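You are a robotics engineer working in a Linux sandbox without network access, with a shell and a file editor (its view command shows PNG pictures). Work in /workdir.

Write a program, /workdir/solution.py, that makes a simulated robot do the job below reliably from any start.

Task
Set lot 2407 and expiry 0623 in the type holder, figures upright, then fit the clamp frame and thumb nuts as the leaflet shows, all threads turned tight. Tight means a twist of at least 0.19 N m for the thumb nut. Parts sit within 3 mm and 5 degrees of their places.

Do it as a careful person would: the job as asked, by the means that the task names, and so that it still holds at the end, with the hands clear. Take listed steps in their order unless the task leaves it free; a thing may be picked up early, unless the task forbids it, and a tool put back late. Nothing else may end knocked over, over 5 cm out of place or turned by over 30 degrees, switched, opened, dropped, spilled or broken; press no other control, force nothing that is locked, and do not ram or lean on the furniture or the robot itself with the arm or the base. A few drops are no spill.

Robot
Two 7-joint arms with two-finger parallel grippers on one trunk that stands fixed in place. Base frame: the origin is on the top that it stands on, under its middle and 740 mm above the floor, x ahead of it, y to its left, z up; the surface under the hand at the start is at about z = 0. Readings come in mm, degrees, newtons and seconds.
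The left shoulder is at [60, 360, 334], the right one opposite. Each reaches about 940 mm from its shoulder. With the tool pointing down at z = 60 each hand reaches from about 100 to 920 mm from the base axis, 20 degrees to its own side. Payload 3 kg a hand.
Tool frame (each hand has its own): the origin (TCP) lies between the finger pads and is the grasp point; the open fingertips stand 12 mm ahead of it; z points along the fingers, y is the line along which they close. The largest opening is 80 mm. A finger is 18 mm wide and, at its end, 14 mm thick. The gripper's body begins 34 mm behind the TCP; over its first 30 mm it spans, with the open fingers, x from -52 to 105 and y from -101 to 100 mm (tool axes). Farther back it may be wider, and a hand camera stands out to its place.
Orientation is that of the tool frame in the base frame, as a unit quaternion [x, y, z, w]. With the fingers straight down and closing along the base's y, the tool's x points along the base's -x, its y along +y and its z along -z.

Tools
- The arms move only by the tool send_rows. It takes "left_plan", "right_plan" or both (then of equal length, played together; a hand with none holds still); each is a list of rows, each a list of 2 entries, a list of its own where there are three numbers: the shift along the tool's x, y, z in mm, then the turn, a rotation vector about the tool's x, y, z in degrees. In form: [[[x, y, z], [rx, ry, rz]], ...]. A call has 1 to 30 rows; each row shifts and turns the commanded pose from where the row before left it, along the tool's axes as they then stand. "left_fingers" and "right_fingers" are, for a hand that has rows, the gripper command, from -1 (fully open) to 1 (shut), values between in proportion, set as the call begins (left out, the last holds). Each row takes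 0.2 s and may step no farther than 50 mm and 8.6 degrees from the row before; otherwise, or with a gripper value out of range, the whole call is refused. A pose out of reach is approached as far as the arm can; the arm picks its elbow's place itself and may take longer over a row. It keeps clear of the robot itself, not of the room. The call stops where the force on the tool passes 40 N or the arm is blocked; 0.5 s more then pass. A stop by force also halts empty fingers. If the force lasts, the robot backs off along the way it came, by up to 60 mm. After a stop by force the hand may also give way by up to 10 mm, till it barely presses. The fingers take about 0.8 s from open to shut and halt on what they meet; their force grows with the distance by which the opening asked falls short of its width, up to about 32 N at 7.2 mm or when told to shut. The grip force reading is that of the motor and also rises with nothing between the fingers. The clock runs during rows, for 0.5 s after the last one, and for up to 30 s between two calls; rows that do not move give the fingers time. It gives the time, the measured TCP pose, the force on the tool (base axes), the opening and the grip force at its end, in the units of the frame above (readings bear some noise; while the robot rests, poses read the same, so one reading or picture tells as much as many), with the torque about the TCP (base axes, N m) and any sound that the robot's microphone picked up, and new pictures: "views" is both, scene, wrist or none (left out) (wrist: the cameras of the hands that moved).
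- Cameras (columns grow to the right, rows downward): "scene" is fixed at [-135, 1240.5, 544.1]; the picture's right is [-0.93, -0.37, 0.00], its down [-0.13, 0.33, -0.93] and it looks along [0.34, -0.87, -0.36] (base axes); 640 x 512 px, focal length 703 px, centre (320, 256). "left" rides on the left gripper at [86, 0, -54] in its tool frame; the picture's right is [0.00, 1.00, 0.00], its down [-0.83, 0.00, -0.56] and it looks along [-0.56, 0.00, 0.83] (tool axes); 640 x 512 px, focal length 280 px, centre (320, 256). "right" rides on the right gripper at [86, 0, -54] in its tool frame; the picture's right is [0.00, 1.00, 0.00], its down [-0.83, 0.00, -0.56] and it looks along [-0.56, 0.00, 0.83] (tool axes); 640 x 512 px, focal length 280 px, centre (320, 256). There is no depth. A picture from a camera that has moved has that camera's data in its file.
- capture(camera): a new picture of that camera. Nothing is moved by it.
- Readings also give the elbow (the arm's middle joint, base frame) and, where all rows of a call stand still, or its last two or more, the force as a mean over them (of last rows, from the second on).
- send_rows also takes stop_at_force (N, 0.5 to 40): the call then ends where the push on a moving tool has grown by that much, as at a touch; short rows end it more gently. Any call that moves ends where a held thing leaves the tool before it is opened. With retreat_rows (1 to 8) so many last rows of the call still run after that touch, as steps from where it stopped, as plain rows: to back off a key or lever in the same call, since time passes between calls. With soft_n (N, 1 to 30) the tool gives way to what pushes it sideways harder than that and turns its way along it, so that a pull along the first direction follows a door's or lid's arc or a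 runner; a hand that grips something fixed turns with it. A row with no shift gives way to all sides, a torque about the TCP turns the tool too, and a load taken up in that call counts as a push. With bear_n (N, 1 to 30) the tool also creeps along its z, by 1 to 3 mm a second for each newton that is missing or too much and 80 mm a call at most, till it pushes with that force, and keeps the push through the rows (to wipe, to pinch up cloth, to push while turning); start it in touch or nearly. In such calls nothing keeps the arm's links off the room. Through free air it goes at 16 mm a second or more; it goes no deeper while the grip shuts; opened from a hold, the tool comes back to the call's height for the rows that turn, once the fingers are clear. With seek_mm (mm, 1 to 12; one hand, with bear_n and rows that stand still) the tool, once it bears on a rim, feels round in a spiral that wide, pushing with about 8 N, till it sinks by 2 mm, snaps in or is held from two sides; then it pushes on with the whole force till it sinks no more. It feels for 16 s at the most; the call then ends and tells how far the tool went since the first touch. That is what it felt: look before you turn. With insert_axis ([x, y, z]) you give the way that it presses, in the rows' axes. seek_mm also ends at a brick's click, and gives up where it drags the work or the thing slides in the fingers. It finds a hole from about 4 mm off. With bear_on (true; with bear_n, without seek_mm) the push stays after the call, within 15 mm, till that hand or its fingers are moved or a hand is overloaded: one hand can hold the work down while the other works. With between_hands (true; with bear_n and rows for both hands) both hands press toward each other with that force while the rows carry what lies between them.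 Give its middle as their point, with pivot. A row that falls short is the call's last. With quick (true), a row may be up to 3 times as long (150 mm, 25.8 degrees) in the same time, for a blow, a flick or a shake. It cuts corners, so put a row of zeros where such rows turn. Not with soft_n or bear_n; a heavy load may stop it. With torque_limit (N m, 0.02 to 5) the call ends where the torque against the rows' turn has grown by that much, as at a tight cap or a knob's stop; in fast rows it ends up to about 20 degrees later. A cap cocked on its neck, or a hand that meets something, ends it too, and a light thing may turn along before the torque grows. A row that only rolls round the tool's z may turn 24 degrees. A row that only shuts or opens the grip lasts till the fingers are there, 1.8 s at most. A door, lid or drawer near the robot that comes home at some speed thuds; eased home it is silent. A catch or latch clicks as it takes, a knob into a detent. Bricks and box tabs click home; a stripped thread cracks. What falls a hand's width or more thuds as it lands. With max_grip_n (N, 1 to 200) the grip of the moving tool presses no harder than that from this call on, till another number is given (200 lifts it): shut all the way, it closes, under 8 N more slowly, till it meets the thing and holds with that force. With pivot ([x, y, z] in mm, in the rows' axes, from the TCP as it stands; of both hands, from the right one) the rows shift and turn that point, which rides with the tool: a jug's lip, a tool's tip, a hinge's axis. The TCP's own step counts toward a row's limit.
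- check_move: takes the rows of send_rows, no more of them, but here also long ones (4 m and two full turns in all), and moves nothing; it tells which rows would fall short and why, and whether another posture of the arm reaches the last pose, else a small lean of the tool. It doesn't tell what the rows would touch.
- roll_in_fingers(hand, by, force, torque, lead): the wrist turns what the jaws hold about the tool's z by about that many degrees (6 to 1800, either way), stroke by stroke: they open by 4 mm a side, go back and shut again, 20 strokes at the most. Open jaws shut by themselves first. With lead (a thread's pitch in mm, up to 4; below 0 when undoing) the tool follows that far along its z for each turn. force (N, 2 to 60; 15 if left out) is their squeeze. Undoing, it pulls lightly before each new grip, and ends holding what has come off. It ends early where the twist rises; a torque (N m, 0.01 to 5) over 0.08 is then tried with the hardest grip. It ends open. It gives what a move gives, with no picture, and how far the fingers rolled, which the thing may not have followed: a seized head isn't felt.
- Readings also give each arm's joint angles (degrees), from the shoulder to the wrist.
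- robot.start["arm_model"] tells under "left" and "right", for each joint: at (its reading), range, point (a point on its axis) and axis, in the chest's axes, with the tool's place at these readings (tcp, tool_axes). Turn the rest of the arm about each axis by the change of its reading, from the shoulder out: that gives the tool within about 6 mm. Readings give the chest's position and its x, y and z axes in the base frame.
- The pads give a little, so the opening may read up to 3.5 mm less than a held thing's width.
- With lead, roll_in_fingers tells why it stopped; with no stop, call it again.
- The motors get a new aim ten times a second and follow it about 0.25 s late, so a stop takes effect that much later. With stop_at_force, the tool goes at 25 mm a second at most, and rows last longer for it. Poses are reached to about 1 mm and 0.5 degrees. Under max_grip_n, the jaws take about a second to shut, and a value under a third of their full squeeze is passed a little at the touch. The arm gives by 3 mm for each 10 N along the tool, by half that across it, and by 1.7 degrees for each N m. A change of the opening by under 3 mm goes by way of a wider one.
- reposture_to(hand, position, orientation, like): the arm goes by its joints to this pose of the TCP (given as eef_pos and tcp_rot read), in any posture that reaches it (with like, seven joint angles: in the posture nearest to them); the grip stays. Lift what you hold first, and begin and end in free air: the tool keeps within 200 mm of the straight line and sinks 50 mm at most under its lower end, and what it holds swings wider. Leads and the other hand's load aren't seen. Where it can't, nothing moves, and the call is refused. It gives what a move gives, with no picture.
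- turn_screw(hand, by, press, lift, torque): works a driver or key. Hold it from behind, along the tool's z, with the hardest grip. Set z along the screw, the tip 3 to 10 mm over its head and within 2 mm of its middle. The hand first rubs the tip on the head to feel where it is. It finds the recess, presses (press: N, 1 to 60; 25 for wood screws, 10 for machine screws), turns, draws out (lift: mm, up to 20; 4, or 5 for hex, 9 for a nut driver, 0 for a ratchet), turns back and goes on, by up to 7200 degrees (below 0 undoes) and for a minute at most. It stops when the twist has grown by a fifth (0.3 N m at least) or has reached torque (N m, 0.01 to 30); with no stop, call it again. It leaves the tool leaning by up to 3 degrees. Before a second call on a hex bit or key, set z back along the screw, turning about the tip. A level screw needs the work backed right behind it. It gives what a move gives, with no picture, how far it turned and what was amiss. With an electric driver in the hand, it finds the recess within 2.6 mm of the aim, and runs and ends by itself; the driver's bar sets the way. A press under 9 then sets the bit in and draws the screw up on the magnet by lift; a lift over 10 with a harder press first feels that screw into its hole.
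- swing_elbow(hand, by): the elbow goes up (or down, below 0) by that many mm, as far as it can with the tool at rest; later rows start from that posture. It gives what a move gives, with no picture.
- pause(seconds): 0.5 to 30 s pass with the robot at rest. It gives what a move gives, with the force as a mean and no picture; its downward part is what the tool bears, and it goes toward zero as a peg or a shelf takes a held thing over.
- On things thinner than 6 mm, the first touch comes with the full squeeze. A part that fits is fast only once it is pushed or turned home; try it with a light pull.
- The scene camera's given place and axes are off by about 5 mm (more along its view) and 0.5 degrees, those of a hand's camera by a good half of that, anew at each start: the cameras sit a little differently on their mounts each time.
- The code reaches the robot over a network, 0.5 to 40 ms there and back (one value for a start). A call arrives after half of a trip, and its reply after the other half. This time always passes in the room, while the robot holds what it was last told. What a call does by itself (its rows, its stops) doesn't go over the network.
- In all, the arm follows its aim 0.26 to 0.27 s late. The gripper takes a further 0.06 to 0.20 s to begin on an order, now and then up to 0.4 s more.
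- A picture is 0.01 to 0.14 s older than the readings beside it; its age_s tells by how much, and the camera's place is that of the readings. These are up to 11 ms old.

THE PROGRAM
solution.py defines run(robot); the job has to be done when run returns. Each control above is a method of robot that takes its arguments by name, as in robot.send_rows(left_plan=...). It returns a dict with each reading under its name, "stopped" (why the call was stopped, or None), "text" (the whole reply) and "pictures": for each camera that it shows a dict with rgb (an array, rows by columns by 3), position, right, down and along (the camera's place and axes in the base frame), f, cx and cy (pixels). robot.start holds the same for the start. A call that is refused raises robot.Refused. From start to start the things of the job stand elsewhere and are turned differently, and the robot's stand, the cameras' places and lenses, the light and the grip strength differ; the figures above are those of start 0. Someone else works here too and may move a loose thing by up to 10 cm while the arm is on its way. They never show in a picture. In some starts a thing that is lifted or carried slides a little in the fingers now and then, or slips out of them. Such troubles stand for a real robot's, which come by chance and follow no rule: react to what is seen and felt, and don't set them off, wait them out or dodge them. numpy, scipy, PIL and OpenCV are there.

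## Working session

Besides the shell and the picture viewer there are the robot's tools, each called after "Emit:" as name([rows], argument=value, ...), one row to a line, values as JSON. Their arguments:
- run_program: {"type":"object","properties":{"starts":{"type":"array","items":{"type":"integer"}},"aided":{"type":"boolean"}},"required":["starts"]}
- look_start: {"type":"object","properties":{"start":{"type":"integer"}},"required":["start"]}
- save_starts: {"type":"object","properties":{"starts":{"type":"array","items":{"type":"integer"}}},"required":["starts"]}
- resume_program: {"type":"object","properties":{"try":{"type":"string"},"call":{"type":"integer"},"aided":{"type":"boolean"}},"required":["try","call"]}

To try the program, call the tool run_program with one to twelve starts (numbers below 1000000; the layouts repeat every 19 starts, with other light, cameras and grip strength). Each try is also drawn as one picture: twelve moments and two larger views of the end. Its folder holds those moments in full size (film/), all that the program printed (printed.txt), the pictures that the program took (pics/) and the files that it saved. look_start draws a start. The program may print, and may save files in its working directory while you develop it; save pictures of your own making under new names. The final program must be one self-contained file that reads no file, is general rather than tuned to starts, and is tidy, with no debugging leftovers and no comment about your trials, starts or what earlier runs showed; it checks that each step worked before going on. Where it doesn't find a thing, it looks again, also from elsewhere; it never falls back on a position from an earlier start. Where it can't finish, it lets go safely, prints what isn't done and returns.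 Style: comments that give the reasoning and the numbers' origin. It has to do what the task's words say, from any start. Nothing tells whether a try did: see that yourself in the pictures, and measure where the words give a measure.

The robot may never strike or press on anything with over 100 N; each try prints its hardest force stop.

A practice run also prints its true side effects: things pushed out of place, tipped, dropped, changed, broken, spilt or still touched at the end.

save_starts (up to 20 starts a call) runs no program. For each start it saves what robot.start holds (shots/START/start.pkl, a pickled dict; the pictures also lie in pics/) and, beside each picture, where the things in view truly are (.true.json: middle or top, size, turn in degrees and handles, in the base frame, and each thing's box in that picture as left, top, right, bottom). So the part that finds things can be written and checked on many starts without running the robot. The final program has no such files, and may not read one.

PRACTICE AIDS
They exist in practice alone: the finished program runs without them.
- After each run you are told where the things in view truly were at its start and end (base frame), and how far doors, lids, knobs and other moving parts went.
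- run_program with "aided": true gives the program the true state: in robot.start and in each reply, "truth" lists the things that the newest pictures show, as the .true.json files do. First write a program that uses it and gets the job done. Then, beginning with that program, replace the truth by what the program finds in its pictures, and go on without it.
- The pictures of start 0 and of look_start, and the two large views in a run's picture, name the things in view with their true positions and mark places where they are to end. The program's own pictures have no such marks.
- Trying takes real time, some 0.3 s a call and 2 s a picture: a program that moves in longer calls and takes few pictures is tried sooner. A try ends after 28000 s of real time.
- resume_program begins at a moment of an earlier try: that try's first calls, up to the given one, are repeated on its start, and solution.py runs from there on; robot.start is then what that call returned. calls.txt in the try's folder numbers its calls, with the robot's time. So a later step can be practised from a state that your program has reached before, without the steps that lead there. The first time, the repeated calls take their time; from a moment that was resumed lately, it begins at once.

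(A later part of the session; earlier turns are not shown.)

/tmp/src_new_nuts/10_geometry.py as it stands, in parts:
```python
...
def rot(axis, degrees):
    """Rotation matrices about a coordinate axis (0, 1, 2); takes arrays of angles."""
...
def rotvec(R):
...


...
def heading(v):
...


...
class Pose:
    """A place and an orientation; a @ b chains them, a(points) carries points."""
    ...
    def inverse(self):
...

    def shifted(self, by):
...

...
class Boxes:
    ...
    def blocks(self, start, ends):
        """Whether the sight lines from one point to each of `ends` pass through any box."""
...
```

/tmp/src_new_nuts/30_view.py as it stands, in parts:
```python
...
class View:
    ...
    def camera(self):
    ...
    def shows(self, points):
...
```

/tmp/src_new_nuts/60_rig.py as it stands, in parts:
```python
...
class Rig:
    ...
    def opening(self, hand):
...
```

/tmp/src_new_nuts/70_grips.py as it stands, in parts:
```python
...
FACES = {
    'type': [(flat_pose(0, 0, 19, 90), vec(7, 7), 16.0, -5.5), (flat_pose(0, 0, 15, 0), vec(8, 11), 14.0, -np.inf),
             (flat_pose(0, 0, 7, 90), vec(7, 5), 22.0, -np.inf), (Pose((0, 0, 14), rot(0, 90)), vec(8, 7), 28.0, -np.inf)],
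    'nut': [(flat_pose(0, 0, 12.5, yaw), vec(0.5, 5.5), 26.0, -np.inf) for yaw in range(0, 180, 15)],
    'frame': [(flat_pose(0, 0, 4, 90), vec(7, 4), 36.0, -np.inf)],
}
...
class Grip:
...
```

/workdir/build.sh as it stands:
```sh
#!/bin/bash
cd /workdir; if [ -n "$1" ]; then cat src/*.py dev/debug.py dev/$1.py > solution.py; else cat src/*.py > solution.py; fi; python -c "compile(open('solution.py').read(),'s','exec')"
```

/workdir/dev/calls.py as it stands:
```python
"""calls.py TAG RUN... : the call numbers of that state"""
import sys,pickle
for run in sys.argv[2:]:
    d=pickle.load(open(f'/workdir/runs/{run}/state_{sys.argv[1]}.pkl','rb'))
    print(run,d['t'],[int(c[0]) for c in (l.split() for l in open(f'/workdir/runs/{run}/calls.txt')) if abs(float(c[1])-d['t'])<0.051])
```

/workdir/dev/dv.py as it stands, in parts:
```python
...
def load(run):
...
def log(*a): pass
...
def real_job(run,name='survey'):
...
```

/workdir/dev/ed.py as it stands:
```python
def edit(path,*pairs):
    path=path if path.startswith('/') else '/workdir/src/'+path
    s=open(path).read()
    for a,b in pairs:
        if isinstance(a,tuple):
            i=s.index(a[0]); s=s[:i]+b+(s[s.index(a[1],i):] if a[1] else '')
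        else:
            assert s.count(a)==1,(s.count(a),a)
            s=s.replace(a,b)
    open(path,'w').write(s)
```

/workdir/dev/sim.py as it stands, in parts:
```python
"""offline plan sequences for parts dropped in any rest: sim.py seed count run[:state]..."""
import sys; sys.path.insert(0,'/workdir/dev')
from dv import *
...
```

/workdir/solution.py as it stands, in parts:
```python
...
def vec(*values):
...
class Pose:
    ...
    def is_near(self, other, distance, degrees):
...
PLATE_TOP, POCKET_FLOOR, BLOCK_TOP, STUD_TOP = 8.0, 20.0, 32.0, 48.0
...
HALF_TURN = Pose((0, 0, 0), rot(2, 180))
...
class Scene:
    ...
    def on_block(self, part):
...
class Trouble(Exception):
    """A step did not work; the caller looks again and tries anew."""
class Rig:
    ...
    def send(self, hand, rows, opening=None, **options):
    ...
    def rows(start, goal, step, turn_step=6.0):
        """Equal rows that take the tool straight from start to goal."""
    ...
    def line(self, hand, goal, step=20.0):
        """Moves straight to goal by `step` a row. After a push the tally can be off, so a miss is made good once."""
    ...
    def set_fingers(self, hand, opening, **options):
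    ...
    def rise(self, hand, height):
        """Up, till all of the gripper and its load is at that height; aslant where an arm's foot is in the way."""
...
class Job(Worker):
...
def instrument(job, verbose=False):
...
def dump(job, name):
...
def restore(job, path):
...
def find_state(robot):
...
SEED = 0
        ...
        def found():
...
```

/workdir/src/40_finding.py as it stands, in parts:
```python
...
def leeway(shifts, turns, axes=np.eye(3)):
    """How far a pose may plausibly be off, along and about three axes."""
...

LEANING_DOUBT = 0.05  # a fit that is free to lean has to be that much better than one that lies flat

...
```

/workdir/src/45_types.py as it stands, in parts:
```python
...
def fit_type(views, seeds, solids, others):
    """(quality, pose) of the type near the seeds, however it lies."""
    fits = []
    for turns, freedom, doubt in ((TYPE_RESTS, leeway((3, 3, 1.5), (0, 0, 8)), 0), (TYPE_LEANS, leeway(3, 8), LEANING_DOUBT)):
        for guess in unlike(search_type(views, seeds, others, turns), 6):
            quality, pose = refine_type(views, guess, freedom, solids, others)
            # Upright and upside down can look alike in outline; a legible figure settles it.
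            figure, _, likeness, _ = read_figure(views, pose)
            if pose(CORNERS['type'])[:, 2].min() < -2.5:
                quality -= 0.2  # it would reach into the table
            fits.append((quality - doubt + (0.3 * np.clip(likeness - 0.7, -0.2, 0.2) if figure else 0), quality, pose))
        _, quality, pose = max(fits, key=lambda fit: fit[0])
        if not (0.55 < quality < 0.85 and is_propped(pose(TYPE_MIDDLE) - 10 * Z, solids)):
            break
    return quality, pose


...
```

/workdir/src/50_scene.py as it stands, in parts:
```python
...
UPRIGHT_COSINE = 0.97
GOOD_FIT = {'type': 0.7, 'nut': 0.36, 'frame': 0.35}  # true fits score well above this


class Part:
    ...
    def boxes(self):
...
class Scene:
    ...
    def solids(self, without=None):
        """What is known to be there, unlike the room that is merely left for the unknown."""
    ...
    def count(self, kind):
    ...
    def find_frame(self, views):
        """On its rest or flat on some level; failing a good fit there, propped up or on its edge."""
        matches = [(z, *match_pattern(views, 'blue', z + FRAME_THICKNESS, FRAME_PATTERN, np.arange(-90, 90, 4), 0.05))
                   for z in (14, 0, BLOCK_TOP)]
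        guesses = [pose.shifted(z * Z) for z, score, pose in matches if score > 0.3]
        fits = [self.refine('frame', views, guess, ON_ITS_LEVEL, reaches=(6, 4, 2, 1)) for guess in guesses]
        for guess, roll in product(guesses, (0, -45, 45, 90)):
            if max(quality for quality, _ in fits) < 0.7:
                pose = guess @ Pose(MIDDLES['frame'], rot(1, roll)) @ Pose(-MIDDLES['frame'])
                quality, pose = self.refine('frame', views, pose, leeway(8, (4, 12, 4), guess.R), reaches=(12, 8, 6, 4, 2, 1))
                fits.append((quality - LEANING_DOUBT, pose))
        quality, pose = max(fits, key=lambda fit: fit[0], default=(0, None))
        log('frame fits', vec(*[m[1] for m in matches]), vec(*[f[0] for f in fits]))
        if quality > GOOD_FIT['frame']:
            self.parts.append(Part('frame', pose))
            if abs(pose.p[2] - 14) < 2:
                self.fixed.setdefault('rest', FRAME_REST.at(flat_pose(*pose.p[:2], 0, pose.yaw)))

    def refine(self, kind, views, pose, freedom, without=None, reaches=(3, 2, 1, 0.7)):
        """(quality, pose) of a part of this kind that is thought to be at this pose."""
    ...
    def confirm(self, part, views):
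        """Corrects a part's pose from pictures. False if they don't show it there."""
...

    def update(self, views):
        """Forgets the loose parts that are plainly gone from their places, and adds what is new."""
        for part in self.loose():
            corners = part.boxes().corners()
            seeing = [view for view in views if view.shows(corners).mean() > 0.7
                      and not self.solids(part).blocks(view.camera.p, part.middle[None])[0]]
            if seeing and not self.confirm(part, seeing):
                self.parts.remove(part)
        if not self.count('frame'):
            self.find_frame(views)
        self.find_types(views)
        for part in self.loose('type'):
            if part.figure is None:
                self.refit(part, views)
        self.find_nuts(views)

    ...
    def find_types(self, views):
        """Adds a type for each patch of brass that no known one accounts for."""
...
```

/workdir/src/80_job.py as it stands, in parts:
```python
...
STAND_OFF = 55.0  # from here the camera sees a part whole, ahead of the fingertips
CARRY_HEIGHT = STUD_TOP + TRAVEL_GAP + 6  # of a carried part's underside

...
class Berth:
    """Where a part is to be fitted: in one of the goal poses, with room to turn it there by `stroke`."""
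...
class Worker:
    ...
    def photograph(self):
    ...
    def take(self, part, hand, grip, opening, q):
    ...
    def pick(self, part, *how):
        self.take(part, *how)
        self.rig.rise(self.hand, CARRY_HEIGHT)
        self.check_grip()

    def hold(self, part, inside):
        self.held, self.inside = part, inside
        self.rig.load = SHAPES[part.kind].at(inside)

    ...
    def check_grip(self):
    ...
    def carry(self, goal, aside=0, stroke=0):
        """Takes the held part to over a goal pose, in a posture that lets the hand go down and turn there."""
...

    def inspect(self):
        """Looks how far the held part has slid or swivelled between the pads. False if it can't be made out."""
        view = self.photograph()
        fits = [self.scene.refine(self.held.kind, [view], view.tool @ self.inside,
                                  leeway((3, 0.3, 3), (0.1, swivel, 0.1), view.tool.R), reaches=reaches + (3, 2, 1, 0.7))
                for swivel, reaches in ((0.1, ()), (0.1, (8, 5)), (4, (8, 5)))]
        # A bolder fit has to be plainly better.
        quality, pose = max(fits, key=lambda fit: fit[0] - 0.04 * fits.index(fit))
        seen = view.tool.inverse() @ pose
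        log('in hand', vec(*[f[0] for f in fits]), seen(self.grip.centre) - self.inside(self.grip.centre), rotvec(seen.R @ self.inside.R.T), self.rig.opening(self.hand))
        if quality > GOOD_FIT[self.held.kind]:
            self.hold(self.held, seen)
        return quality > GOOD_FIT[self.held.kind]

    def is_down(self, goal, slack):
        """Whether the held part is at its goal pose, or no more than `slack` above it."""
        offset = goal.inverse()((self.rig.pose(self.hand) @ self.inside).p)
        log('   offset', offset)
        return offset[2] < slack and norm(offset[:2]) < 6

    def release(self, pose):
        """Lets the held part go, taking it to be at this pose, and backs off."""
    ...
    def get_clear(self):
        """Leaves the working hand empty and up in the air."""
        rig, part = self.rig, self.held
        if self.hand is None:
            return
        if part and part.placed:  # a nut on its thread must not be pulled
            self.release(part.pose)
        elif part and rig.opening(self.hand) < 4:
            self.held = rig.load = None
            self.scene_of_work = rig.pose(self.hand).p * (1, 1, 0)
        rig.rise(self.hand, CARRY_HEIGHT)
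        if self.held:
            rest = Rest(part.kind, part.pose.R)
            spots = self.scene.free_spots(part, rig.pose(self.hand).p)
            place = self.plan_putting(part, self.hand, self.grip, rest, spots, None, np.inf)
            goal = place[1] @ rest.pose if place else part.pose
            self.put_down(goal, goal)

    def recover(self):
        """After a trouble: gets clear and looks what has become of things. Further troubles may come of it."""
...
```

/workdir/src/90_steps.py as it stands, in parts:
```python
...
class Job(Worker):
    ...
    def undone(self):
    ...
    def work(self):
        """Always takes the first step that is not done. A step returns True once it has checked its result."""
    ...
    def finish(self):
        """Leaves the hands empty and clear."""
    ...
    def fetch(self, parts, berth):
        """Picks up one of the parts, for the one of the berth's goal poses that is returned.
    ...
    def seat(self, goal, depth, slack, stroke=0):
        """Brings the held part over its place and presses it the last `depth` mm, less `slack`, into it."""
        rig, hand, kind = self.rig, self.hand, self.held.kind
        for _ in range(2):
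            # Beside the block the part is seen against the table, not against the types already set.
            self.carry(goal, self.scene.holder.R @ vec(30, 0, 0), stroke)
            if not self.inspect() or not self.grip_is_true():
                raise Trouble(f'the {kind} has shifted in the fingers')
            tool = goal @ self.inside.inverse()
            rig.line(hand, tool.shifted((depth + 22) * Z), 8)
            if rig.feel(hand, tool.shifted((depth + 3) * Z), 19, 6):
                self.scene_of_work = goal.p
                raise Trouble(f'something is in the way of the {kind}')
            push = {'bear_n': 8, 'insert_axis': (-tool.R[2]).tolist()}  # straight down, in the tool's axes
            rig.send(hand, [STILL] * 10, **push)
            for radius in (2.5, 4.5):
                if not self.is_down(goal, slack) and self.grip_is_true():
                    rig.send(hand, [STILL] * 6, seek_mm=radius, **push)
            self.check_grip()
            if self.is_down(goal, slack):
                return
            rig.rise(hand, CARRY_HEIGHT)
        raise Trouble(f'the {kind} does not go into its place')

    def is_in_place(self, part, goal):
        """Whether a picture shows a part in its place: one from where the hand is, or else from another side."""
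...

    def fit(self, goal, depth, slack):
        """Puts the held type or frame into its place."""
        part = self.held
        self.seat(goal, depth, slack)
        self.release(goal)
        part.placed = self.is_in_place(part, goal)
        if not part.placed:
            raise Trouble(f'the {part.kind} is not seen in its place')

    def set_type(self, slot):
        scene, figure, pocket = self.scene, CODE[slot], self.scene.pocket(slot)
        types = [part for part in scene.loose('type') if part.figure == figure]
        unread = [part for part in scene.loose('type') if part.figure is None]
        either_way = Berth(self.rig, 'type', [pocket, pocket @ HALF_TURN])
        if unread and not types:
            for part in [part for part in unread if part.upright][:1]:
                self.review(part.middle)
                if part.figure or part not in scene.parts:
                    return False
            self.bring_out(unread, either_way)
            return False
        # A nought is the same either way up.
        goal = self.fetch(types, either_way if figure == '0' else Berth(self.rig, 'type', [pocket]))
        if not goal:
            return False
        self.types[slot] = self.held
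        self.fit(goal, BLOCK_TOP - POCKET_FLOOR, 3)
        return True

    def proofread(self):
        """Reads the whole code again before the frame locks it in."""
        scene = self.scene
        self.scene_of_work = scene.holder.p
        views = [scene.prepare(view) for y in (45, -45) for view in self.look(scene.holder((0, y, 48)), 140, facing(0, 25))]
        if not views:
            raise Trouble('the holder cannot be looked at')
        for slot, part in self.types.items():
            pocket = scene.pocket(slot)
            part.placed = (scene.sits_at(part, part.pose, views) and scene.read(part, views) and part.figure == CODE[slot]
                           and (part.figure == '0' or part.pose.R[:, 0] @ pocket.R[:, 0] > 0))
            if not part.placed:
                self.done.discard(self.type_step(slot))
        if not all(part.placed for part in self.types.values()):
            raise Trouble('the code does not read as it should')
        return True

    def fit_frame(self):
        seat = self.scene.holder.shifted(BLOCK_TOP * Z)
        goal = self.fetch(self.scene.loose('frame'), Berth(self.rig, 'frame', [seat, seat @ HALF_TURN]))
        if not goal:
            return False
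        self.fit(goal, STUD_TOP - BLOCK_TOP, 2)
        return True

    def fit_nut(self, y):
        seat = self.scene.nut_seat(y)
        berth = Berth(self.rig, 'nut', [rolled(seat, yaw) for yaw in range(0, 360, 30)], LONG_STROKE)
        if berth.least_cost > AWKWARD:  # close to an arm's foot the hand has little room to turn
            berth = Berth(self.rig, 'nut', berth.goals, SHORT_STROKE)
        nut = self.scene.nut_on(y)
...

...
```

```bash
cd /workdir && python - <<'EOF'
import sys; sys.path.insert(0,'/workdir/dev')
from ed import edit
edit('50_scene.py',
 ("""GOOD_FIT = {'type': 0.7, 'nut': 0.36, 'frame': 0.35}  # true fits score well above this
""",""),
 ("if max(quality for quality, _ in fits) < 0.7:","if max(quality for quality, _ in fits) < SURE_FIT['frame']:"),
 (("    def update(self, views):","        self.find_types(views)"),'''    def forget_if_gone(self, parts, views):
        for part in parts:
            corners = part.boxes().corners()
            seeing = [view for view in views if view.shows(corners).mean() > 0.7
                      and not self.solids(part).blocks(view.camera.p, part.middle[None])[0]]
            if seeing and not self.confirm(part, seeing):
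                self.parts.remove(part)

    def update(self, views):
        """Forgets the loose parts that are plainly gone, and adds what is new. The frame goes first: it may hide others."""
        self.forget_if_gone(self.loose('frame'), views)
        if not self.count('frame'):
            self.find_frame(views)
        self.forget_if_gone(self.loose('type') + self.loose('nut'), views)
'''))
edit('40_finding.py',
 ("""LEANING_DOUBT = 0.05""","""# True fits score well over the first. Under the second, less likely poses are tried as well.
GOOD_FIT = {'type': 0.7, 'nut': 0.36, 'frame': 0.35}
SURE_FIT = {'type': 0.85, 'nut': 0.5, 'frame': 0.65}
LEANING_DOUBT = 0.05"""))
edit('45_types.py',("0.55 < quality < 0.85 and","0.55 < quality < SURE_FIT['type'] and"))
edit('80_job.py',
 (("    def inspect(self):","    def is_down"),'''    def inspect(self):
        """Looks how far the held part has slid or swivelled between the pads. False if it can't be made out."""
        view, kind, middle = self.photograph(), self.held.kind, self.inside(self.grip.centre)

        def fit(doubt, x=0, z=0, swivel=0, loose=4.0):
            start = Pose(middle + (x, 0, z), rot(1, swivel)) @ self.inside.shifted(-middle)
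            quality, pose = self.scene.refine(kind, [view], view.tool @ start, leeway((3, 0.3, 3), (0.1, loose, 0.1), view.tool.R))
            return quality - doubt, view.tool.inverse() @ pose

        # A bolder fit has to be plainly better.
        fits = [fit(0, loose=0.1), fit(0.05)]
        for doubt, swivels, loose in ((0.03, (0,), 0.1), (0.08, (0, -12, 12, -28, 28, -45, 45), 4)):
            if max(quality for quality, _ in fits) < SURE_FIT[kind]:
                fits += [fit(doubt, *start, loose) for start in product((-10, -5, 0, 5, 10), (-4, 0, 4, 8, 12), swivels)]
        quality, seen = max(fits, key=lambda fit: fit[0])
        log('in hand', kind, round(fits[0][0], 2), round(quality, 2), len(fits), seen(self.grip.centre) - self.inside(self.grip.centre), rotvec(seen.R @ self.inside.R.T), self.rig.opening(self.hand))
        if quality > GOOD_FIT[kind]:
            self.hold(self.held, seen)
        return quality > GOOD_FIT[kind]

'''))
EOF
cat > /tmp/t8.py <<'EOF'
# inspect on real in-hand pictures, from a wrong belief
import sys; sys.path.insert(0,'/workdir/dev')
import dv
from drv import *
import time
rng=np.random.default_rng(0); notes=[]; dv.log=lambda *a: notes.append(a)
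for run in sys.argv[1:]:
    V=load(run); job=real_job(run); V[0].mounts.update(job.rig.mounts); job.scene.parts=[]; job.rig.active='left'; n={}
    for i,v in enumerate(V[14:],14):
        for t in v.truth:
            c=np.array(t['centre'],float); kind='nut' if t['name']=='thumb nut' else 'frame' if 'clamp' in t['name'] else 'type' if 'figure' in t['name'] else None
            if kind and norm(c-v.tool.p)<20 and c[2]>60 and t['tilt']<5 and n.get(kind,0)<2:
                n[kind]=n.get(kind,0)+1
                P=Pose(c-{'nut':9,'type':14,'frame':4}[kind]*Z,rot(2,heading(v.tool.R[:,1])))
                job.held=Part(kind,P); job.grip=Grip(None,FACES[kind][0][0].p,0,0); job.photograph=lambda: v
                job.inside=v.tool.inverse()@P; t0=time.time(); job.inspect(); ref=job.inside; out=[f'q{notes[-1][2]:.2f} n{notes[-1][4]} {time.time()-t0:.0f}s |']
                for x,z,s in ((3,0,0),(0,3,0),(-4,4,0),(7,6,0),(0,0,10),(3,3,-25)):
                    m=ref(job.grip.centre); job.inside=Pose(m-(x,0,z),rot(1,s))@ref.shifted(-m); t0=time.time(); ok=job.inspect()
                    out.append(f"{'' if ok else 'FAIL '}{norm(job.inside.p-ref.p):.1f}/{norm(rotvec(job.inside.R@ref.R.T)):.0f} q{notes[-1][3]:.2f} {time.time()-t0:.0f}s;")
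                print(run[-2:],i,kind,*out,flush=True)
        v.layers={}
EOF
(timeout 550 python /tmp/t8.py 031_start64 031_start66 031_start73 > /tmp/o1.txt 2>&1 & timeout 550 python /tmp/t8.py 031_start65 026_start57 031_start75 > /tmp/o2.txt 2>&1; wait); cat /tmp/o1.txt /tmp/o2.txt | cut -c1-200
```

```text
64 15 type q0.90 n2 0s | 0.5/0 q0.91 0s; 0.1/0 q0.90 0s; 0.3/0 q0.90 0s; 0.6/0 q0.88 1s; 1.3/10 q0.88 0s; 3.8/25 q0.86 1s;
64 18 type q0.87 n2 0s | 0.1/0 q0.87 0s; 0.1/0 q0.88 0s; 0.3/0 q0.88 0s; 0.1/0 q0.85 6s; 2.4/10 q0.89 0s; 2.6/25 q0.84 6s;
64 47 frame q0.47 n202 9s | 0.1/0 q0.58 10s; 0.1/0 q0.59 9s; 0.2/0 q0.59 9s; 0.1/0 q0.56 9s; 0.1/0 q0.53 6s; 0.1/0 q0.52 6s;
64 50 nut q0.63 n2 0s | 0.2/0 q0.62 0s; 0.1/0 q0.62 0s; 0.4/0 q0.63 0s; 0.2/0 q0.60 0s; 0.1/0 q0.57 0s; 0.2/0 q0.55 2s;
64 53 nut q0.54 n2 0s | 0.0/0 q0.55 0s; 0.1/0 q0.55 0s; 0.4/0 q0.55 0s; 0.3/0 q0.52 0s; 0.2/0 q0.50 2s; 0.4/0 q0.47 2s;
66 15 type q0.91 n2 0s | 0.2/0 q0.93 0s; 0.6/0 q0.93 0s; 3.1/0 q0.91 0s; 0.2/0 q0.90 1s; 0.9/10 q0.89 0s; 2.0/25 q0.89 1s;
66 18 type q0.90 n2 0s | 0.4/0 q0.91 0s; 0.1/0 q0.90 0s; 0.5/0 q0.90 0s; 0.6/0 q0.89 1s; 1.1/10 q0.89 0s; 3.2/25 q0.88 1s;
66 44 frame q0.51 n202 6s | 0.0/0 q0.52 7s; 0.0/0 q0.49 7s; 0.1/0 q0.54 8s; 0.0/0 q0.49 8s; 0.1/0 q0.44 8s; 0.1/0 q0.44 8s;
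66 47 nut q0.46 n202 3s | 0.2/0 q0.46 3s; 0.2/0 q0.46 3s; 0.7/0 q0.46 3s; 0.2/0 q0.43 3s; 0.6/0 q0.40 2s; 1.5/1 q0.39 2s;
66 50 nut q0.46 n202 2s | 0.2/0 q0.47 4s; 0.2/0 q0.46 3s; 0.5/0 q0.46 4s; 0.7/0 q0.44 3s; 2.0/1 q0.40 2s; 0.9/0 q0.40 2s;
73 15 type q0.90 n2 0s | 0.4/0 q0.90 0s; 0.9/0 q0.90 0s; 3.2/0 q0.90 0s; 1.7/0 q0.88 1s; 0.9/10 q0.89 0s; 1.5/25 q0.88 1s;
73 18 type q0.93 n2 0s | 0.9/0 q0.92 0s; 0.1/0 q0.93 0s; 0.8/0 q0.92 0s; 0.6/0 q0.89 1s; 1.1/10 q0.89 0s; 3.3/25 q0.92 1s;
73 47 frame q0.41 n202 8s | 0.3/0 q0.49 8s; 1.2/0 q0.47 5s; 1.2/0 q0.47 5s; 0.2/0 q0.49 5s; 1.2/0 q0.43 5s; 1.1/0 q0.43 7s;
73 50 nut q0.59 n2 0s | 0.2/0 q0.59 0s; 0.1/0 q0.59 0s; 0.3/0 q0.59 0s; 0.5/0 q0.56 0s; 0.4/0 q0.53 0s; 1.5/0 q0.52 2s;
73 53 nut q0.49 n202 2s | 0.1/0 q0.49 2s; 0.1/0 q0.49 2s; 0.4/0 q0.49 2s; 0.5/0 q0.46 3s; 0.1/0 q0.44 4s; 1.4/1 q0.41 3s;
65 15 type q0.93 n2 0s | 0.3/0 q0.93 0s; 0.8/0 q0.93 0s; 1.9/0 q0.90 0s; 0.5/0 q0.90 1s; 2.0/10 q0.91 0s; 2.1/25 q0.91 1s;
65 20 type q0.73 n202 7s | 0.7/0 q0.86 0s; 2.7/0 q0.84 6s; 4.6/0 q0.84 6s; 0.0/0 q0.83 5s; 5.7/8 q0.79 7s; 3.9/56 q0.80 6s;
65 49 frame q0.39 n202 10s | 0.1/0 q0.53 10s; 0.2/0 q0.54 8s; 0.2/0 q0.51 7s; 0.1/0 q0.53 8s; 0.2/0 q0.51 7s; 0.2/0 q0.51 8s;
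65 52 nut q0.55 n2 0s | 0.2/0 q0.54 0s; 0.1/0 q0.54 0s; 0.5/0 q0.54 0s; 0.2/0 q0.51 0s; 0.3/0 q0.49 3s; 1.1/1 q0.46 3s;
65 55 nut q0.61 n2 0s | 0.2/0 q0.61 0s; 0.1/0 q0.61 0s; 0.4/0 q0.61 0s; 0.2/0 q0.58 0s; 0.2/0 q0.56 0s; 0.2/0 q0.53 3s;
57 15 type q0.85 n2 0s | 1.5/0 q0.89 0s; 0.3/0 q0.87 0s; 0.3/0 q0.88 0s; 0.8/0 q0.88 1s; 0.9/10 q0.86 0s; 5.2/25 q0.84 4s;
57 18 type q0.93 n2 0s | 0.7/0 q0.90 0s; 0.3/0 q0.92 0s; 0.6/0 q0.89 0s; 0.1/0 q0.91 1s; 1.1/10 q0.93 0s; 3.6/25 q0.92 1s;
57 44 frame q0.54 n202 6s | 0.0/0 q0.62 7s; 0.0/0 q0.61 7s; 0.1/0 q0.56 7s; 0.0/0 q0.62 8s; 0.5/0 q0.55 8s; 1.0/0 q0.53 6s;
57 62 nut q0.43 n202 2s | 0.3/0 q0.45 2s; 0.2/0 q0.42 2s; 0.4/0 q0.44 2s; 0.3/0 q0.42 2s; 0.4/0 q0.39 2s; 0.3/0 q0.37 2s;
57 65 nut q0.58 n2 0s | 0.2/0 q0.58 0s; 0.0/0 q0.58 0s; 0.2/0 q0.58 0s; 0.5/0 q0.55 0s; 0.1/0 q0.53 0s; 0.4/0 q0.50 2s;
75 15 type q0.91 n2 0s | 0.6/0 q0.90 0s; 1.8/0 q0.91 0s; 2.8/0 q0.91 0s; 0.9/0 q0.87 1s; 2.8/10 q0.88 0s; 1.7/25 q0.89 1s;
75 18 type q0.92 n2 0s | 0.1/0 q0.92 0s; 0.1/0 q0.92 0s; 3.6/0 q0.93 0s; 0.2/0 q0.89 1s; 0.9/10 q0.91 0s; 1.6/25 q0.90 1s;
75 56 frame q0.68 n2 0s | 1.5/0 q0.67 1s; 0.1/0 q0.68 0s; 0.0/0 q0.67 0s; 1.4/0 q0.68 1s; 6.3/22 q0.67 7s; 0.8/0 q0.71 6s;
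75 59 nut q0.54 n2 0s | 0.1/0 q0.54 0s; 0.1/0 q0.54 0s; 0.3/0 q0.54 0s; 0.0/0 q0.51 0s; 0.2/0 q0.49 2s; 0.6/0 q0.46 2s;
75 62 nut q0.37 n202 2s | 0.2/0 q0.47 2s; 0.1/0 q0.47 2s; 0.4/0 q0.46 2s; 0.6/0 q0.45 2s; 1.0/2 q0.42 3s; 0.5/0 q0.40 3s;

038 11 [238 -24  13] t 90 n 2 rank [0] of 1 nut off 1.0 tilt 90 q0.45 lost 0 7s
038 12 [ 244 -103   12] t 70 n 2 rank [2] of 6 lost 1 10s
038 13 [-298   13   13] t 90 n 1 rank [] of 3 lost 0 28s
```

```bash
cd /workdir && python - <<'EOF'
import sys; sys.path.insert(0,'/workdir/dev')
from ed import edit
edit('80_job.py',
 (("        def fit(doubt, x=0","        log('in hand'"),'''        def fit(x, z, swivel, loose):
            start = Pose(middle + (x, 0, z), rot(1, swivel)) @ self.inside.shifted(-middle)
            quality, pose = self.scene.refine(kind, [view], view.tool @ start, leeway((3, 0.3, 3), (0.1, loose, 0.1), view.tool.R))
            seen = view.tool.inverse() @ pose
            # The bolder a fit, the better it has to be.
            doubt = 0.008 * (loose + norm(seen(self.grip.centre) - middle)) + 0.002 * norm(rotvec(seen.R @ self.inside.R.T))
            return quality - doubt, quality, seen

        fits = [fit(0, 0, 0, 0.1), fit(0, 0, 0, 4)]
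        for swivels, loose in (((0,), 0.1), ((0, -15, 15, -35, 35), 4)):
            if max(found[1] for found in fits) < SURE_FIT[kind]:
                fits += [fit(*start, loose) for start in product((-10, -5, 0, 5, 10), (-4, 0, 4, 8, 12), swivels)]
        _, quality, seen = max(fits, key=lambda found: found[0])
'''),
 ("round(fits[0][0], 2)","round(fits[0][1], 2)"),
 ("""        self.take(part, *how)
        self.rig.rise(self.hand, CARRY_HEIGHT)
""","""        self.take(part, *how)
        if self.scene.on_block(part):
            self.draw_out(part)
        self.rig.rise(self.hand, CARRY_HEIGHT)
"""),
 ("""    def hold(self, part, inside):""",'''    def draw_out(self, part):
        """Lifts a part that may sit in a pocket or on the studs, giving way sideways so that it does not jam."""
        rig, start = self.rig, self.rig.aims[self.hand]
        stopped = rig.send(self.hand, rig.rows(start, start.shifted(20 * Z), 1.25), soft_n=2, stop_at_force=15)
        log('   drawn', stopped, rig.pose(self.hand).p - start.p)
        if stopped:
            self.missed.append(start)
            self.release(part.pose)
            raise Trouble(f'the {part.kind} is stuck')

    def hold(self, part, inside):'''))
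edit('90_steps.py',
 ("""            # Beside the block the part is seen against the table, not against the types already set.
            self.carry(goal, self.scene.holder.R @ vec(30, 0, 0), stroke)""",
  """            # Beside the block a type is seen against the table, not against the brass of those already set.
            self.carry(goal, self.scene.holder.R @ vec(30 * (kind == 'type'), 0, 0), stroke)"""),
 ("""    def fit(self, goal, depth, slack):
        \"\"\"Puts the held type or frame into its place.\"\"\"
        part = self.held
        self.seat(goal, depth, slack)
        self.release(goal)
        part.placed = self.is_in_place(part, goal)
        if not part.placed:
            raise Trouble(f'the {part.kind} is not seen in its place')
""","""    def fit(self, parts, berth, depth, slack):
        \"\"\"Puts one of the types, or the frame, into its berth and returns it. None if something else came first.\"\"\"
        for part, goal in product(parts, berth.goals):  # one that slipped from the fingers may have fallen into place
            if part.pose.is_near(goal, 3, 6) and self.is_in_place(part, goal):
                part.pose, part.placed = goal, True
                return part
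        goal, part = self.fetch(parts, berth), self.held
        if goal:
            self.seat(goal, depth, slack)
            self.release(goal)
            part.placed = self.is_in_place(part, goal)
            if not part.placed:
                raise Trouble(f'the {part.kind} is not seen in its place')
        return part
"""),
 (("        goal = self.fetch(types, either_way","    def proofread"),'''        berth = either_way if figure == '0' else Berth(self.rig, 'type', [pocket])
        self.types[slot] = self.fit(types, berth, BLOCK_TOP - POCKET_FLOOR, 3)
        return self.types[slot] is not None

'''),
 (("        goal = self.fetch(self.scene.loose('frame')","    def fit_nut"),'''        berth = Berth(self.rig, 'frame', [seat, seat @ HALF_TURN])
        return self.fit(self.scene.loose('frame'), berth, STUD_TOP - BLOCK_TOP, 2) is not None

'''))
EOF
cat > dev/faults.py <<'EOF'
# resumes the job and lets go of the load at chosen moments, to practise the recovery
FAULTS = []; SEED = 0
def run(robot):
    job = Job(robot); instrument(job); restore(job, find_state(robot)); rig, sc = job.rig, job.scene
    rng = np.random.default_rng(SEED + int(robot.start['t'])); todo = list(FAULTS); carry, pick, recover, count = job.carry, job.pick, job.recover, [0]
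    def let_go(how):
        log('FAULT', how, job.held.kind, sc.holder.inverse()(rig.pose(job.hand).p).round())
        rig.set_fingers(job.hand, 60); rig.set_fingers(job.hand, 0)
    def due(*hows):
        return todo and todo[0][0] == job.held.kind and todo[0][1] in hows and todo.pop(0)[1]
    def faulty_pick(part, *how):
        pick(part, *how)
        if due('lift'): let_go('lift'); job.check_grip()
    def faulty_carry(goal, aside=0, stroke=0):
        carry(goal, aside, stroke)
        if goal.p[2] < 15: return
        how = due('there', 'over', 'skew')
        if how in ('over', 'skew'):
            shift = vec(*rng.normal(0, 1 if how == 'over' else 7, 2), -rng.uniform(0, 15)); rig.line(job.hand, rig.aims[job.hand].shifted(shift - aside), 8)
        if how: let_go(how)
    def logged_recover():
        count[0] += 1; dump(job, f'before{count[0]}'); recover()
        log('LOOSE', *[f'{p.kind} {p.figure} {sc.holder.inverse()(p.middle).round()} {p.pose.R[:, 2].round(1)};' for p in sc.loose()])
        pickle.dump(_VIEWS, open('views.pkl', 'wb'))
    job.carry, job.pick, job.recover = faulty_carry, faulty_pick, logged_recover
    try:
        job.work(); job.finish()
    except Exception: log(traceback.format_exc()); print('EXCEPTION')
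    log('UNDONE', job.undone()); print('undone', job.undone(), 'faults left', todo)
    finish(job)
EOF
./build.sh faults; echo "FAULTS = [('frame','lift'),('frame','skew'),('frame','over'),('nut','lift'),('nut','skew'),('nut','over'),('nut','skew')]" >> solution.py; python dev/calls.py frame 031_start64 031_start65 031_start66 031_start73 031_start75 031_start70; python dev/calls.py half 031_start64 031_start65 031_start66 031_start73 031_start75 031_start70
```

```text
031_start64 426.3 [228]
031_start65 458.7 [242]
031_start66 410.4 [215]
031_start73 457.4 [232]
031_start75 532.4 [281]
031_start70 655.1 [351]
031_start64 246.3 [128]
031_start65 282.5 [139]
031_start66 225.8 [112]
031_start73 229.9 [111]
031_start75 350.2 [179]
031_start70 438.4 [226]
```

Emit:
resume_program(try="031_start64", call=228, aided=true)

```text
start 64: the program ran to its end; ended at 1375 s after 313 calls; force stops 1, the hardest at 40 N; side effects: none; picture: runs/039_start64/film.png
truly, at the start (base frame, mm): figure two type middle [363.0, 167.0, 14.0], turned -132.0 degrees; figure zero type middle [457.0, 54.0, 14.0], turned 124.0 degrees; figure seven type middle [395.0, -17.0, 14.0], turned 52.0 degrees; figure zero type middle [538.0, 301.0, 14.0], turned -170.0 degrees; figure six type middle [392.0, 59.0, 14.0], turned -50.0 degrees; figure two type middle [448.0, 307.0, 14.0], turned 176.0 degrees; blue clamp frame middle [299.0, -244.0, 18.0], turned -82.0 degrees; thumb nut middle [380.0, -64.0, 9.0], turned 147.0 degrees; thumb nut middle [409.0, -268.0, 9.0], turned 79.0 degrees; figure one type middle [390.0, 341.0, 22.0], turned -90.0 degrees; figure eight type middle [340.0, 245.0, 22.0], turned -90.0 degrees; type board middle [365.0, 325.0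, 7.0], turned -90.0 degrees; figure five type middle [340.0, 341.0, 22.0], turned -90.0 degrees; code leaflet middle [605.0, 48.0, 133.0], turned -91.0 degrees; type brush middle [635.0, 570.0, 17.0], turned -100.0 degrees; frame rest middle [299.0, -244.0, 7.0], turned -82.0 degrees
truly, at the end (base frame, mm): figure two type middle [260.0, 122.0, 34.0], turned -90.0 degrees; figure four type middle [260.0, 103.0, 34.0], turned -90.0 degrees; figure zero type middle [260.0, 84.0, 34.0], turned 90.0 degrees; figure seven type middle [260.0, 66.0, 34.0], turned -90.0 degrees; figure zero type middle [260.0, 35.0, 34.0], turned 90.0 degrees; figure six type middle [260.0, 16.0, 34.0], turned -90.0 degrees; figure two type middle [260.0, -3.0, 34.0], turned -90.0 degrees; figure three type middle [260.0, -23.0, 34.0], turned -90.0 degrees; blue clamp frame middle [261.0, 50.0, 36.0], turned -90.0 degrees; thumb nut middle [260.0, -68.0, 49.0], turned -15.0 degrees; thumb nut middle [260.0, 168.0, 49.0], turned -75.0 degrees
the clamp frame: the frame has slipped
the clamp frame: the frame has shifted in the fingers
the clamp frame: the frame has shifted in the fingers
the thumb nut at the LOT end: the nut has slipped
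the thumb nut at the LOT end: the nut has shifted in the fingers
the thumb nut at the LOT end: the nut has shifted in the fingers
the thumb nut at the EXP end: the nut has shifted in the fingers
undone [] faults left []
```

```bash
cd /workdir && cat dev/lg.sh; grep -a -v 'photo\|turn \|offset\|confirm\|gripped\|torque_limit' runs/039_*/log.txt | cut -c1-190 | head -150
```

```text
#!/bin/bash
# usage: lg.sh run from to
grep -av 'photo\|offset\|  turn \|^confirm\|STATE\|^REFUSED' runs/$1/log.txt | sed -e "s/np.float64//g; s/'insert_axis': \[[^]]*\]//; s/; C=M//; s/(the readings are from after the stop)//" | awk "/$2/{f=1} f; /$3/{if(f)exit}" | grep -av '^LOOSE' | cut -c1-${4:-230}
STATE ['/workdir/runs/031_start64/state_frame.pkl']
== the clamp frame
fit plans 0.5 left [ 299. -244.   18.] lean 0
FAULT lift frame [  38. -294.   85.]
TROUBLE the frame has slipped
#207 STATE before1 t444.0
frame fits [0.8  0.61 0.42] [0.68 0.12 0.1 ]
LOOSE nut None [ 150. -318.   12.] [0. 0. 1.]; nut None [ 121. -114.   12.] [0. 0. 1.]; frame None [  38. -294.   18.] [0. 0. 1.];
== the clamp frame
fit plans 0.3 left [ 298. -244.   18.] lean 0
FAULT skew frame [ 2.  3. 84.]
in hand frame 0.07 0.5 152 [ 0.01 -0.32 13.61] [  0.   -15.4   -0.02] 0.2
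TROUBLE the frame has shifted in the fingers
#224 STATE before2 t492.7
frame fits [0.46 0.37 0.46] [0.31 0.15 0.16 0.28 0.24 0.25 0.34 0.33 0.04 0.09 0.38 0.65 0.47 0.21 0.45]
LOOSE nut None [ 150. -318.   12.] [0. 0. 1.]; nut None [ 120. -115.   12.] [0. 0. 1.]; frame None [ 1.  3. 51.] [ 0. -0.  1.];
== the clamp frame
fit plans 0.4 left [261.  53.  51.] lean 0
   drawn None [ 0.63 -0.09 19.05]
FAULT over frame [-1. -1. 73.]
in hand frame 0.25 0.38 152 [-0.14 -0.15  0.8 ] [-0.   -2.69 -0.01] 0.1
TROUBLE the frame has shifted in the fingers
#242 STATE before3 t553.9
frame fits [0.32 0.42 0.69] [0.43 0.47 0.87]
LOOSE nut None [ 150. -318.   12.] [0. 0. 1.]; nut None [ 121. -115.   12.] [0. 0. 1.]; frame None [ 1. -0. 36.] [0. 0. 1.];
== the clamp frame
sits frame None 0.96 [ 0.82 -0.04 -0.08] [-0.03 -0.09 -0.13] 0.2
== the thumb nut at the LOT end
fit plans 0.9 right [ 409. -268.   12.] lean 0 0.9 right [381. -65.  12.] lean 0
FAULT lift nut [ 120. -115.   88.]
TROUBLE the nut has slipped
#259 STATE before4 t612.7
LOOSE nut None [ 149. -319.   12.] [0. 0. 1.]; nut None [ 120. -115.   12.] [0. 0. 1.];
== the thumb nut at the LOT end
fit plans 0.3 right [ 409. -269.   12.] lean 0 0.3 right [380. -65.  12.] lean 0
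FAULT skew nut [  4. 123.  77.]
in hand nut -0.0 0.04 152 [ 0.99 -0.    5.06] [-0. -0. -0.] 0.1
TROUBLE the nut has shifted in the fingers
#276 STATE before5 t651.4
   suspect 0.3 [227.  90.  13.] 90
   close look 0.29 (array([225., 102.,  13.]), 90)
LOOSE nut None [ 149. -319.   12.] [0. 0. 1.];
== the thumb nut at the LOT end
fit plans 0.4 right [ 409. -269.   12.] lean 0
FAULT over nut [  2. 118.  76.]
#299 t739.2 send_rows {'right_fingers': 1.0} p [260.1 168.8  76.4] F [-0.7  0.5  0.4] T [ 0.   -0.02  0.  ] gap 0.1 | stops so far: 1, the hardest at 40 N stopped in row 1 (right hand): the 
in hand nut 0.03 0.37 152 [ 2.04 -0.09 12.46] [-0.   -1.04 -0.  ] 0.1
TROUBLE the nut has shifted in the fingers
#300 STATE before6 t740.2
   suspect 0.52 [260. 168.  58.] 0
   close look 0.61 (array([260., 168.,  58.]), 0)
LOOSE
== the thumb nut at the LOT end
   tight after 2227.6697126130503
sits nut None 0.67 [ 0.07 -0.14  0.37] [0.43 0.05 0.  ] 0.5
== the thumb nut at the EXP end
   suspect 0.52 [254. 504.  13.] 50
   suspect 0.41 [ 558. -665.   13.] 50
   suspect 0.35 [ 309. -177.   26.] 90
   suspect 0.34 [ 639. -455.   13.] 90
   suspect 0.31 [ 599. -373.   13.] 90
   close look 0.54 (array([255., 504.,  13.]), 50)
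== the thumb nut at the EXP end
fit plans
move plan nut None [255.07 504.31  13.08] [-0.47  0.6   0.64] (np.float64(2.6), 'left', 26, '', array([370., 150.,   0.]), [45, 5], 0)
in hand nut 0.54 0.59 2 [ 0.2  -0.08 -0.19] [ 0.01 -2.59 -0.  ] 25.8
#401 t1113.7 send_rows {'stop_at_force': 3} p [371.8 149.4  16.3] F [-0.2 -0.2  0.1] T [-0.01  0.05  0.02] gap 25.8 | stops so far: 1, the hardest at 40 N stopped in row 8 (left hand): the f
== the thumb nut at the EXP end
fit plans 0.2 left [370. 149.  12.] lean 0
FAULT skew nut [   3. -124.   81.]
in hand nut 0.0 0.0 152 [ 0.  0. -0.] [ 0.  0. -0.] 0.0
TROUBLE the nut has shifted in the fingers
#416 STATE before7 t1147.8
LOOSE nut None [ -66. -309.   12.] [0. 0. 1.];
== the thumb nut at the EXP end
fit plans 1.2 left [ 194. -259.   12.] lean 0
in hand nut 0.58 0.58 2 [-0.19 -0.08 -0.24] [-0.   -0.01  0.  ] 25.4
   tight after 2236.498791026699
sits nut None 0.63 [-0.06  0.02  0.33] [0.18 0.05 0.  ] 0.4
UNDONE []
cpu 271.23075652
```

```bash
cd /workdir && python - <<'EOF'
import sys; sys.path.insert(0,'/workdir/dev')
from ed import edit
edit('80_job.py',
 ("""middle = self.photograph(), self.held.kind, self.inside(self.grip.centre)
""","""middle = self.photograph(), self.held.kind, self.inside(self.grip.centre)
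        if view.opening < EMPTY:
            raise Trouble(f'the {kind} has slipped')
"""),
 ("elif part and rig.opening(self.hand) < 4:","elif part and rig.opening(self.hand) < EMPTY:"),
 ("""CARRY_HEIGHT = STUD_TOP""","""EMPTY = 4.0  # an opening that no part leaves: the thinnest is 8 mm, and the pads give by 3.5
CARRY_HEIGHT = STUD_TOP"""))
EOF
./build.sh faults; echo "FAULTS = [('type','over'),('type','skew'),('type','over'),('type','there'),('type','skew'),('type','over'),('type','skew'),('type','over'),('type','skew')]" >> solution.py
```

```text
(no output)
```

Emit:
resume_program(try="031_start73", call=111, aided=true)

```text
start 73: the program ran to its end; ended at 632 s after 182 calls; force stops 0; side effects: none; picture: runs/040_start73/film.png
truly, at the start (base frame, mm): figure two type middle [231.0, 269.0, 14.0], turned 70.0 degrees; figure four type middle [450.0, 183.0, 14.0], turned 174.0 degrees; figure zero type middle [366.0, 29.0, 14.0], turned 71.0 degrees; figure seven type middle [324.0, -9.0, 14.0], turned 62.0 degrees; figure zero type middle [174.0, 85.0, 14.0], turned -94.0 degrees; figure six type middle [461.0, 75.0, 14.0], turned -64.0 degrees; figure two type middle [342.0, -150.0, 14.0], turned 2.0 degrees; figure three type middle [388.0, 94.0, 14.0], turned -153.0 degrees; blue clamp frame middle [312.0, -322.0, 18.0], turned -67.0 degrees; thumb nut middle [364.0, -98.0, 9.0], turned 178.0 degrees; thumb nut middle [471.0, -256.0, 9.0], turned 86.0 degrees; code leaflet middle [605.0, -33.0, 133.0], turned -87.0 degrees; frame rest middle [312.0, -322.0, 7.0], turned -67.0 degrees; figure one type middle [390.0, 241.0, 22.0], turned -90.0 degrees; figure eight type middle [340.0, 145.0, 22.0], turned -90.0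 degrees; type board middle [365.0, 225.0, 7.0], turned -90.0 degrees
truly, at the end (base frame, mm): figure two type middle [231.0, 269.0, 14.0], turned 70.0 degrees; figure four type middle [260.0, 3.0, 34.0], turned -90.0 degrees; figure zero type middle [260.0, -16.0, 34.0], turned 90.0 degrees; figure seven type middle [260.0, -35.0, 34.0], turned -90.0 degrees; figure zero type middle [260.0, -66.0, 34.0], turned -90.0 degrees; figure six type middle [263.0, -85.0, 36.0], turned -90.0 degrees; figure two type middle [260.0, 23.0, 34.0], turned -90.0 degrees; figure three type middle [388.0, 94.0, 14.0], turned -153.0 degrees; blue clamp frame middle [312.0, -322.0, 18.0], turned -67.0 degrees; thumb nut middle [364.0, -98.0, 9.0], turned 178.0 degrees; thumb nut middle [471.0, -256.0, 9.0], turned 86.0 degrees; figure eight type middle [340.0, 145.0, 22.0], turned -90.0 degrees; frame rest middle [312.0, -322.0, 7.0], turned -67.0 degrees; type board middle [365.0, 225.0, 7.0], turned -90.0 degrees; code leaflet middle [605.0, -33.0, 133.0], turned -87.0 degrees
figure 0 in pocket 5: the type has slipped
figure 6 in pocket 6: the type has slipped
figure 6 in pocket 6: the type has slipped
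figure 6 in pocket 6: the type has slipped
figure 6 in pocket 6: the type is not as it was put down
figure 6 in pocket 6: the type has slipped
EXCEPTION
undone ['figure 6 in pocket 6', 'figure 2 in pocket 7', 'figure 3 in pocket 8', 'proofreading the code', 'the clamp frame', 'the thumb nut at the LOT end', 'the thumb nut at the EXP end'] faults left [('type', 'over'), ('type', 'skew'), ('type', 'over'), ('type', 'skew')]
```

```bash
cd /workdir; grep -a -v 'photo\|turn \|offset\|confirm\|gripped\|torque_limit\|STATE\|stop_at_force.: 3' runs/040_*/log.txt | sed 's/nut None \[[^]]*\] \[0. 0. 1.\];//g; s/frame None \[[^]]*\] \[0. 0. 1.\];//; s/type . \[[^]]*\] \[-\?0. -\?0. 1.\];//g; s/np.float64//' | cut -c1-170 | head -150
```

```text
== figure 0 in pocket 5
fit plans 1.1 right [173.  85.  13.] lean 0
FAULT over type [ -1. -15.  98.]
TROUBLE the type has slipped
LOOSE       type None [203. 127.  13.] [0. 0. 1.];
== figure 0 in pocket 5
sits type 0 0.98 [ 0.02  0.01 -0.45] [ 0.01  0.04 -0.01] 0.5
== figure 6 in pocket 6
== figure 6 in pocket 6
fit plans
move plan type 6 [460.99  75.44  13.  ] [0. 0. 1.] ((1.3), 'right', 14, '', array([370.,   0.,   0.]), [15, 15], 0)
in hand type 0.86 0.86 2 [ 0.52  0.04 -0.  ] [0. 0. 0.] 13.6
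== figure 6 in pocket 6
fit plans 1.0 left [371.   0.  13.] lean 0
FAULT skew type [  2. -30.  86.]
TROUBLE the type has slipped
   suspect 0.37 [ 460. -242.   13.] 90
   suspect 0.36 [323. 135.  13.] 90
   suspect 0.35 [ 334. -364.   13.] 90
   suspect 0.35 [227.   1.  13.] 90
   suspect 0.33 [ 471. -256.   12.] 0
   suspect 0.31 [ 284. -184.   14.] 180
   close look 0.62 (array([ 471., -256.,   12.]), 0)
LOOSE      
== figure 6 in pocket 6
fit plans 0.6 left [262. -81.  45.] lean 0
   drawn None [-0.66  0.28 19.2 ]
FAULT over type [ -0. -33.  86.]
TROUBLE the type has slipped
LOOSE      type None [ -1. -58.  40.] [-0.  -0.9  0.3];
== figure 6 in pocket 6
move plan type None [ 259.35 -107.6    39.55] [-0.01 -0.94  0.33] ((3.3), 'left', 16, '', array([355., -15.,   0.]), [46, 25], 0)
   drawn None [-0.07 -0.15 20.13]
in hand type 0.83 0.88 27 [-4.88 -0.02  6.25] [-0.  0.  0.] 15.4
== figure 6 in pocket 6
== figure 6 in pocket 6
fit plans 0.3 left [362. -15.  13.] lean 0
FAULT there type [ 30. -35.  98.]
TROUBLE the type has slipped
LOOSE      type None [ 67. -35.  10.] [ 1.   0.  -0.2];
== figure 6 in pocket 6
move plan type None [326.52 -84.68  10.45] [ 0.98  0.02 -0.21] ((4.1), 'left', 14, '', array([355., -15.,   0.]), [32, 50], 20)
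in hand type 0.76 0.93 152 [-1.35 -0.06  3.35] [-0.   12.74 -0.  ] 13.6
TROUBLE the type is not as it was put down
LOOSE      
== figure 6 in pocket 6
fit plans 0.3 left [359.  -7.  13.] lean 0
FAULT skew type [-11. -33.  88.]
TROUBLE the type has slipped
LOOSE      type None [  1. -35.  36.] [-1.   0.  -0.2];
== figure 6 in pocket 6
move plan type None [261.25 -84.67  35.64] [-0.98  0.   -0.21] None
Traceback (most recent call last):
  File "solution.py", line 2477, in run
    job.work(); job.finish()
    ~~~~~~~~^^
  File "solution.py", line 2137, in work
    elif self.steps[name]():
         ~~~~~~~~~~~~~~~~^^
  File "solution.py", line 2295, in set_type
    self.bring_out(unread, either_way)
    ~~~~~~~~~~~~~~^^^^^^^^^^^^^^^^^^^^
  File "solution.py", line 2057, in bring_out
    or any(self.move(part, self.plan_salvaging(part)) for part in group)):
       ~~~^^^^^^^^^^^^^^^^^^^^^^^^^^^^^^^^^^^^^^^^^^^^^^^^^^^^^^^^^^^^^^
  File "solution.py", line 2057, in <genexpr>
    or any(self.move(part, self.plan_salvaging(part)) for part in group)):
           ~~~~~~~~~^^^^^^^^^^^^^^^^^^^^^^^^^^^^^^^^^
  File "solution.py", line 2040, in move
    log('move plan', part.kind, part.figure, part.middle, part.pose.R[:, 2], plan and (round(plan[0], 1), plan[1], round(plan[2].width), 'ROUGH' * (plan[2].give != 4.5), 
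                                                                                                                                         ~~~~~~~~^~~~~~~~~~~~~~~~~~~~~~~
TypeError: can't multiply sequence by non-int of type 'numpy.bool'

UNDONE ['figure 6 in pocket 6', 'figure 2 in pocket 7', 'figure 3 in pocket 8', 'proofreading the code', 'the clamp frame', 'the thumb nut at the LOT end', 'the thumb nut
cpu 94.83168751
```

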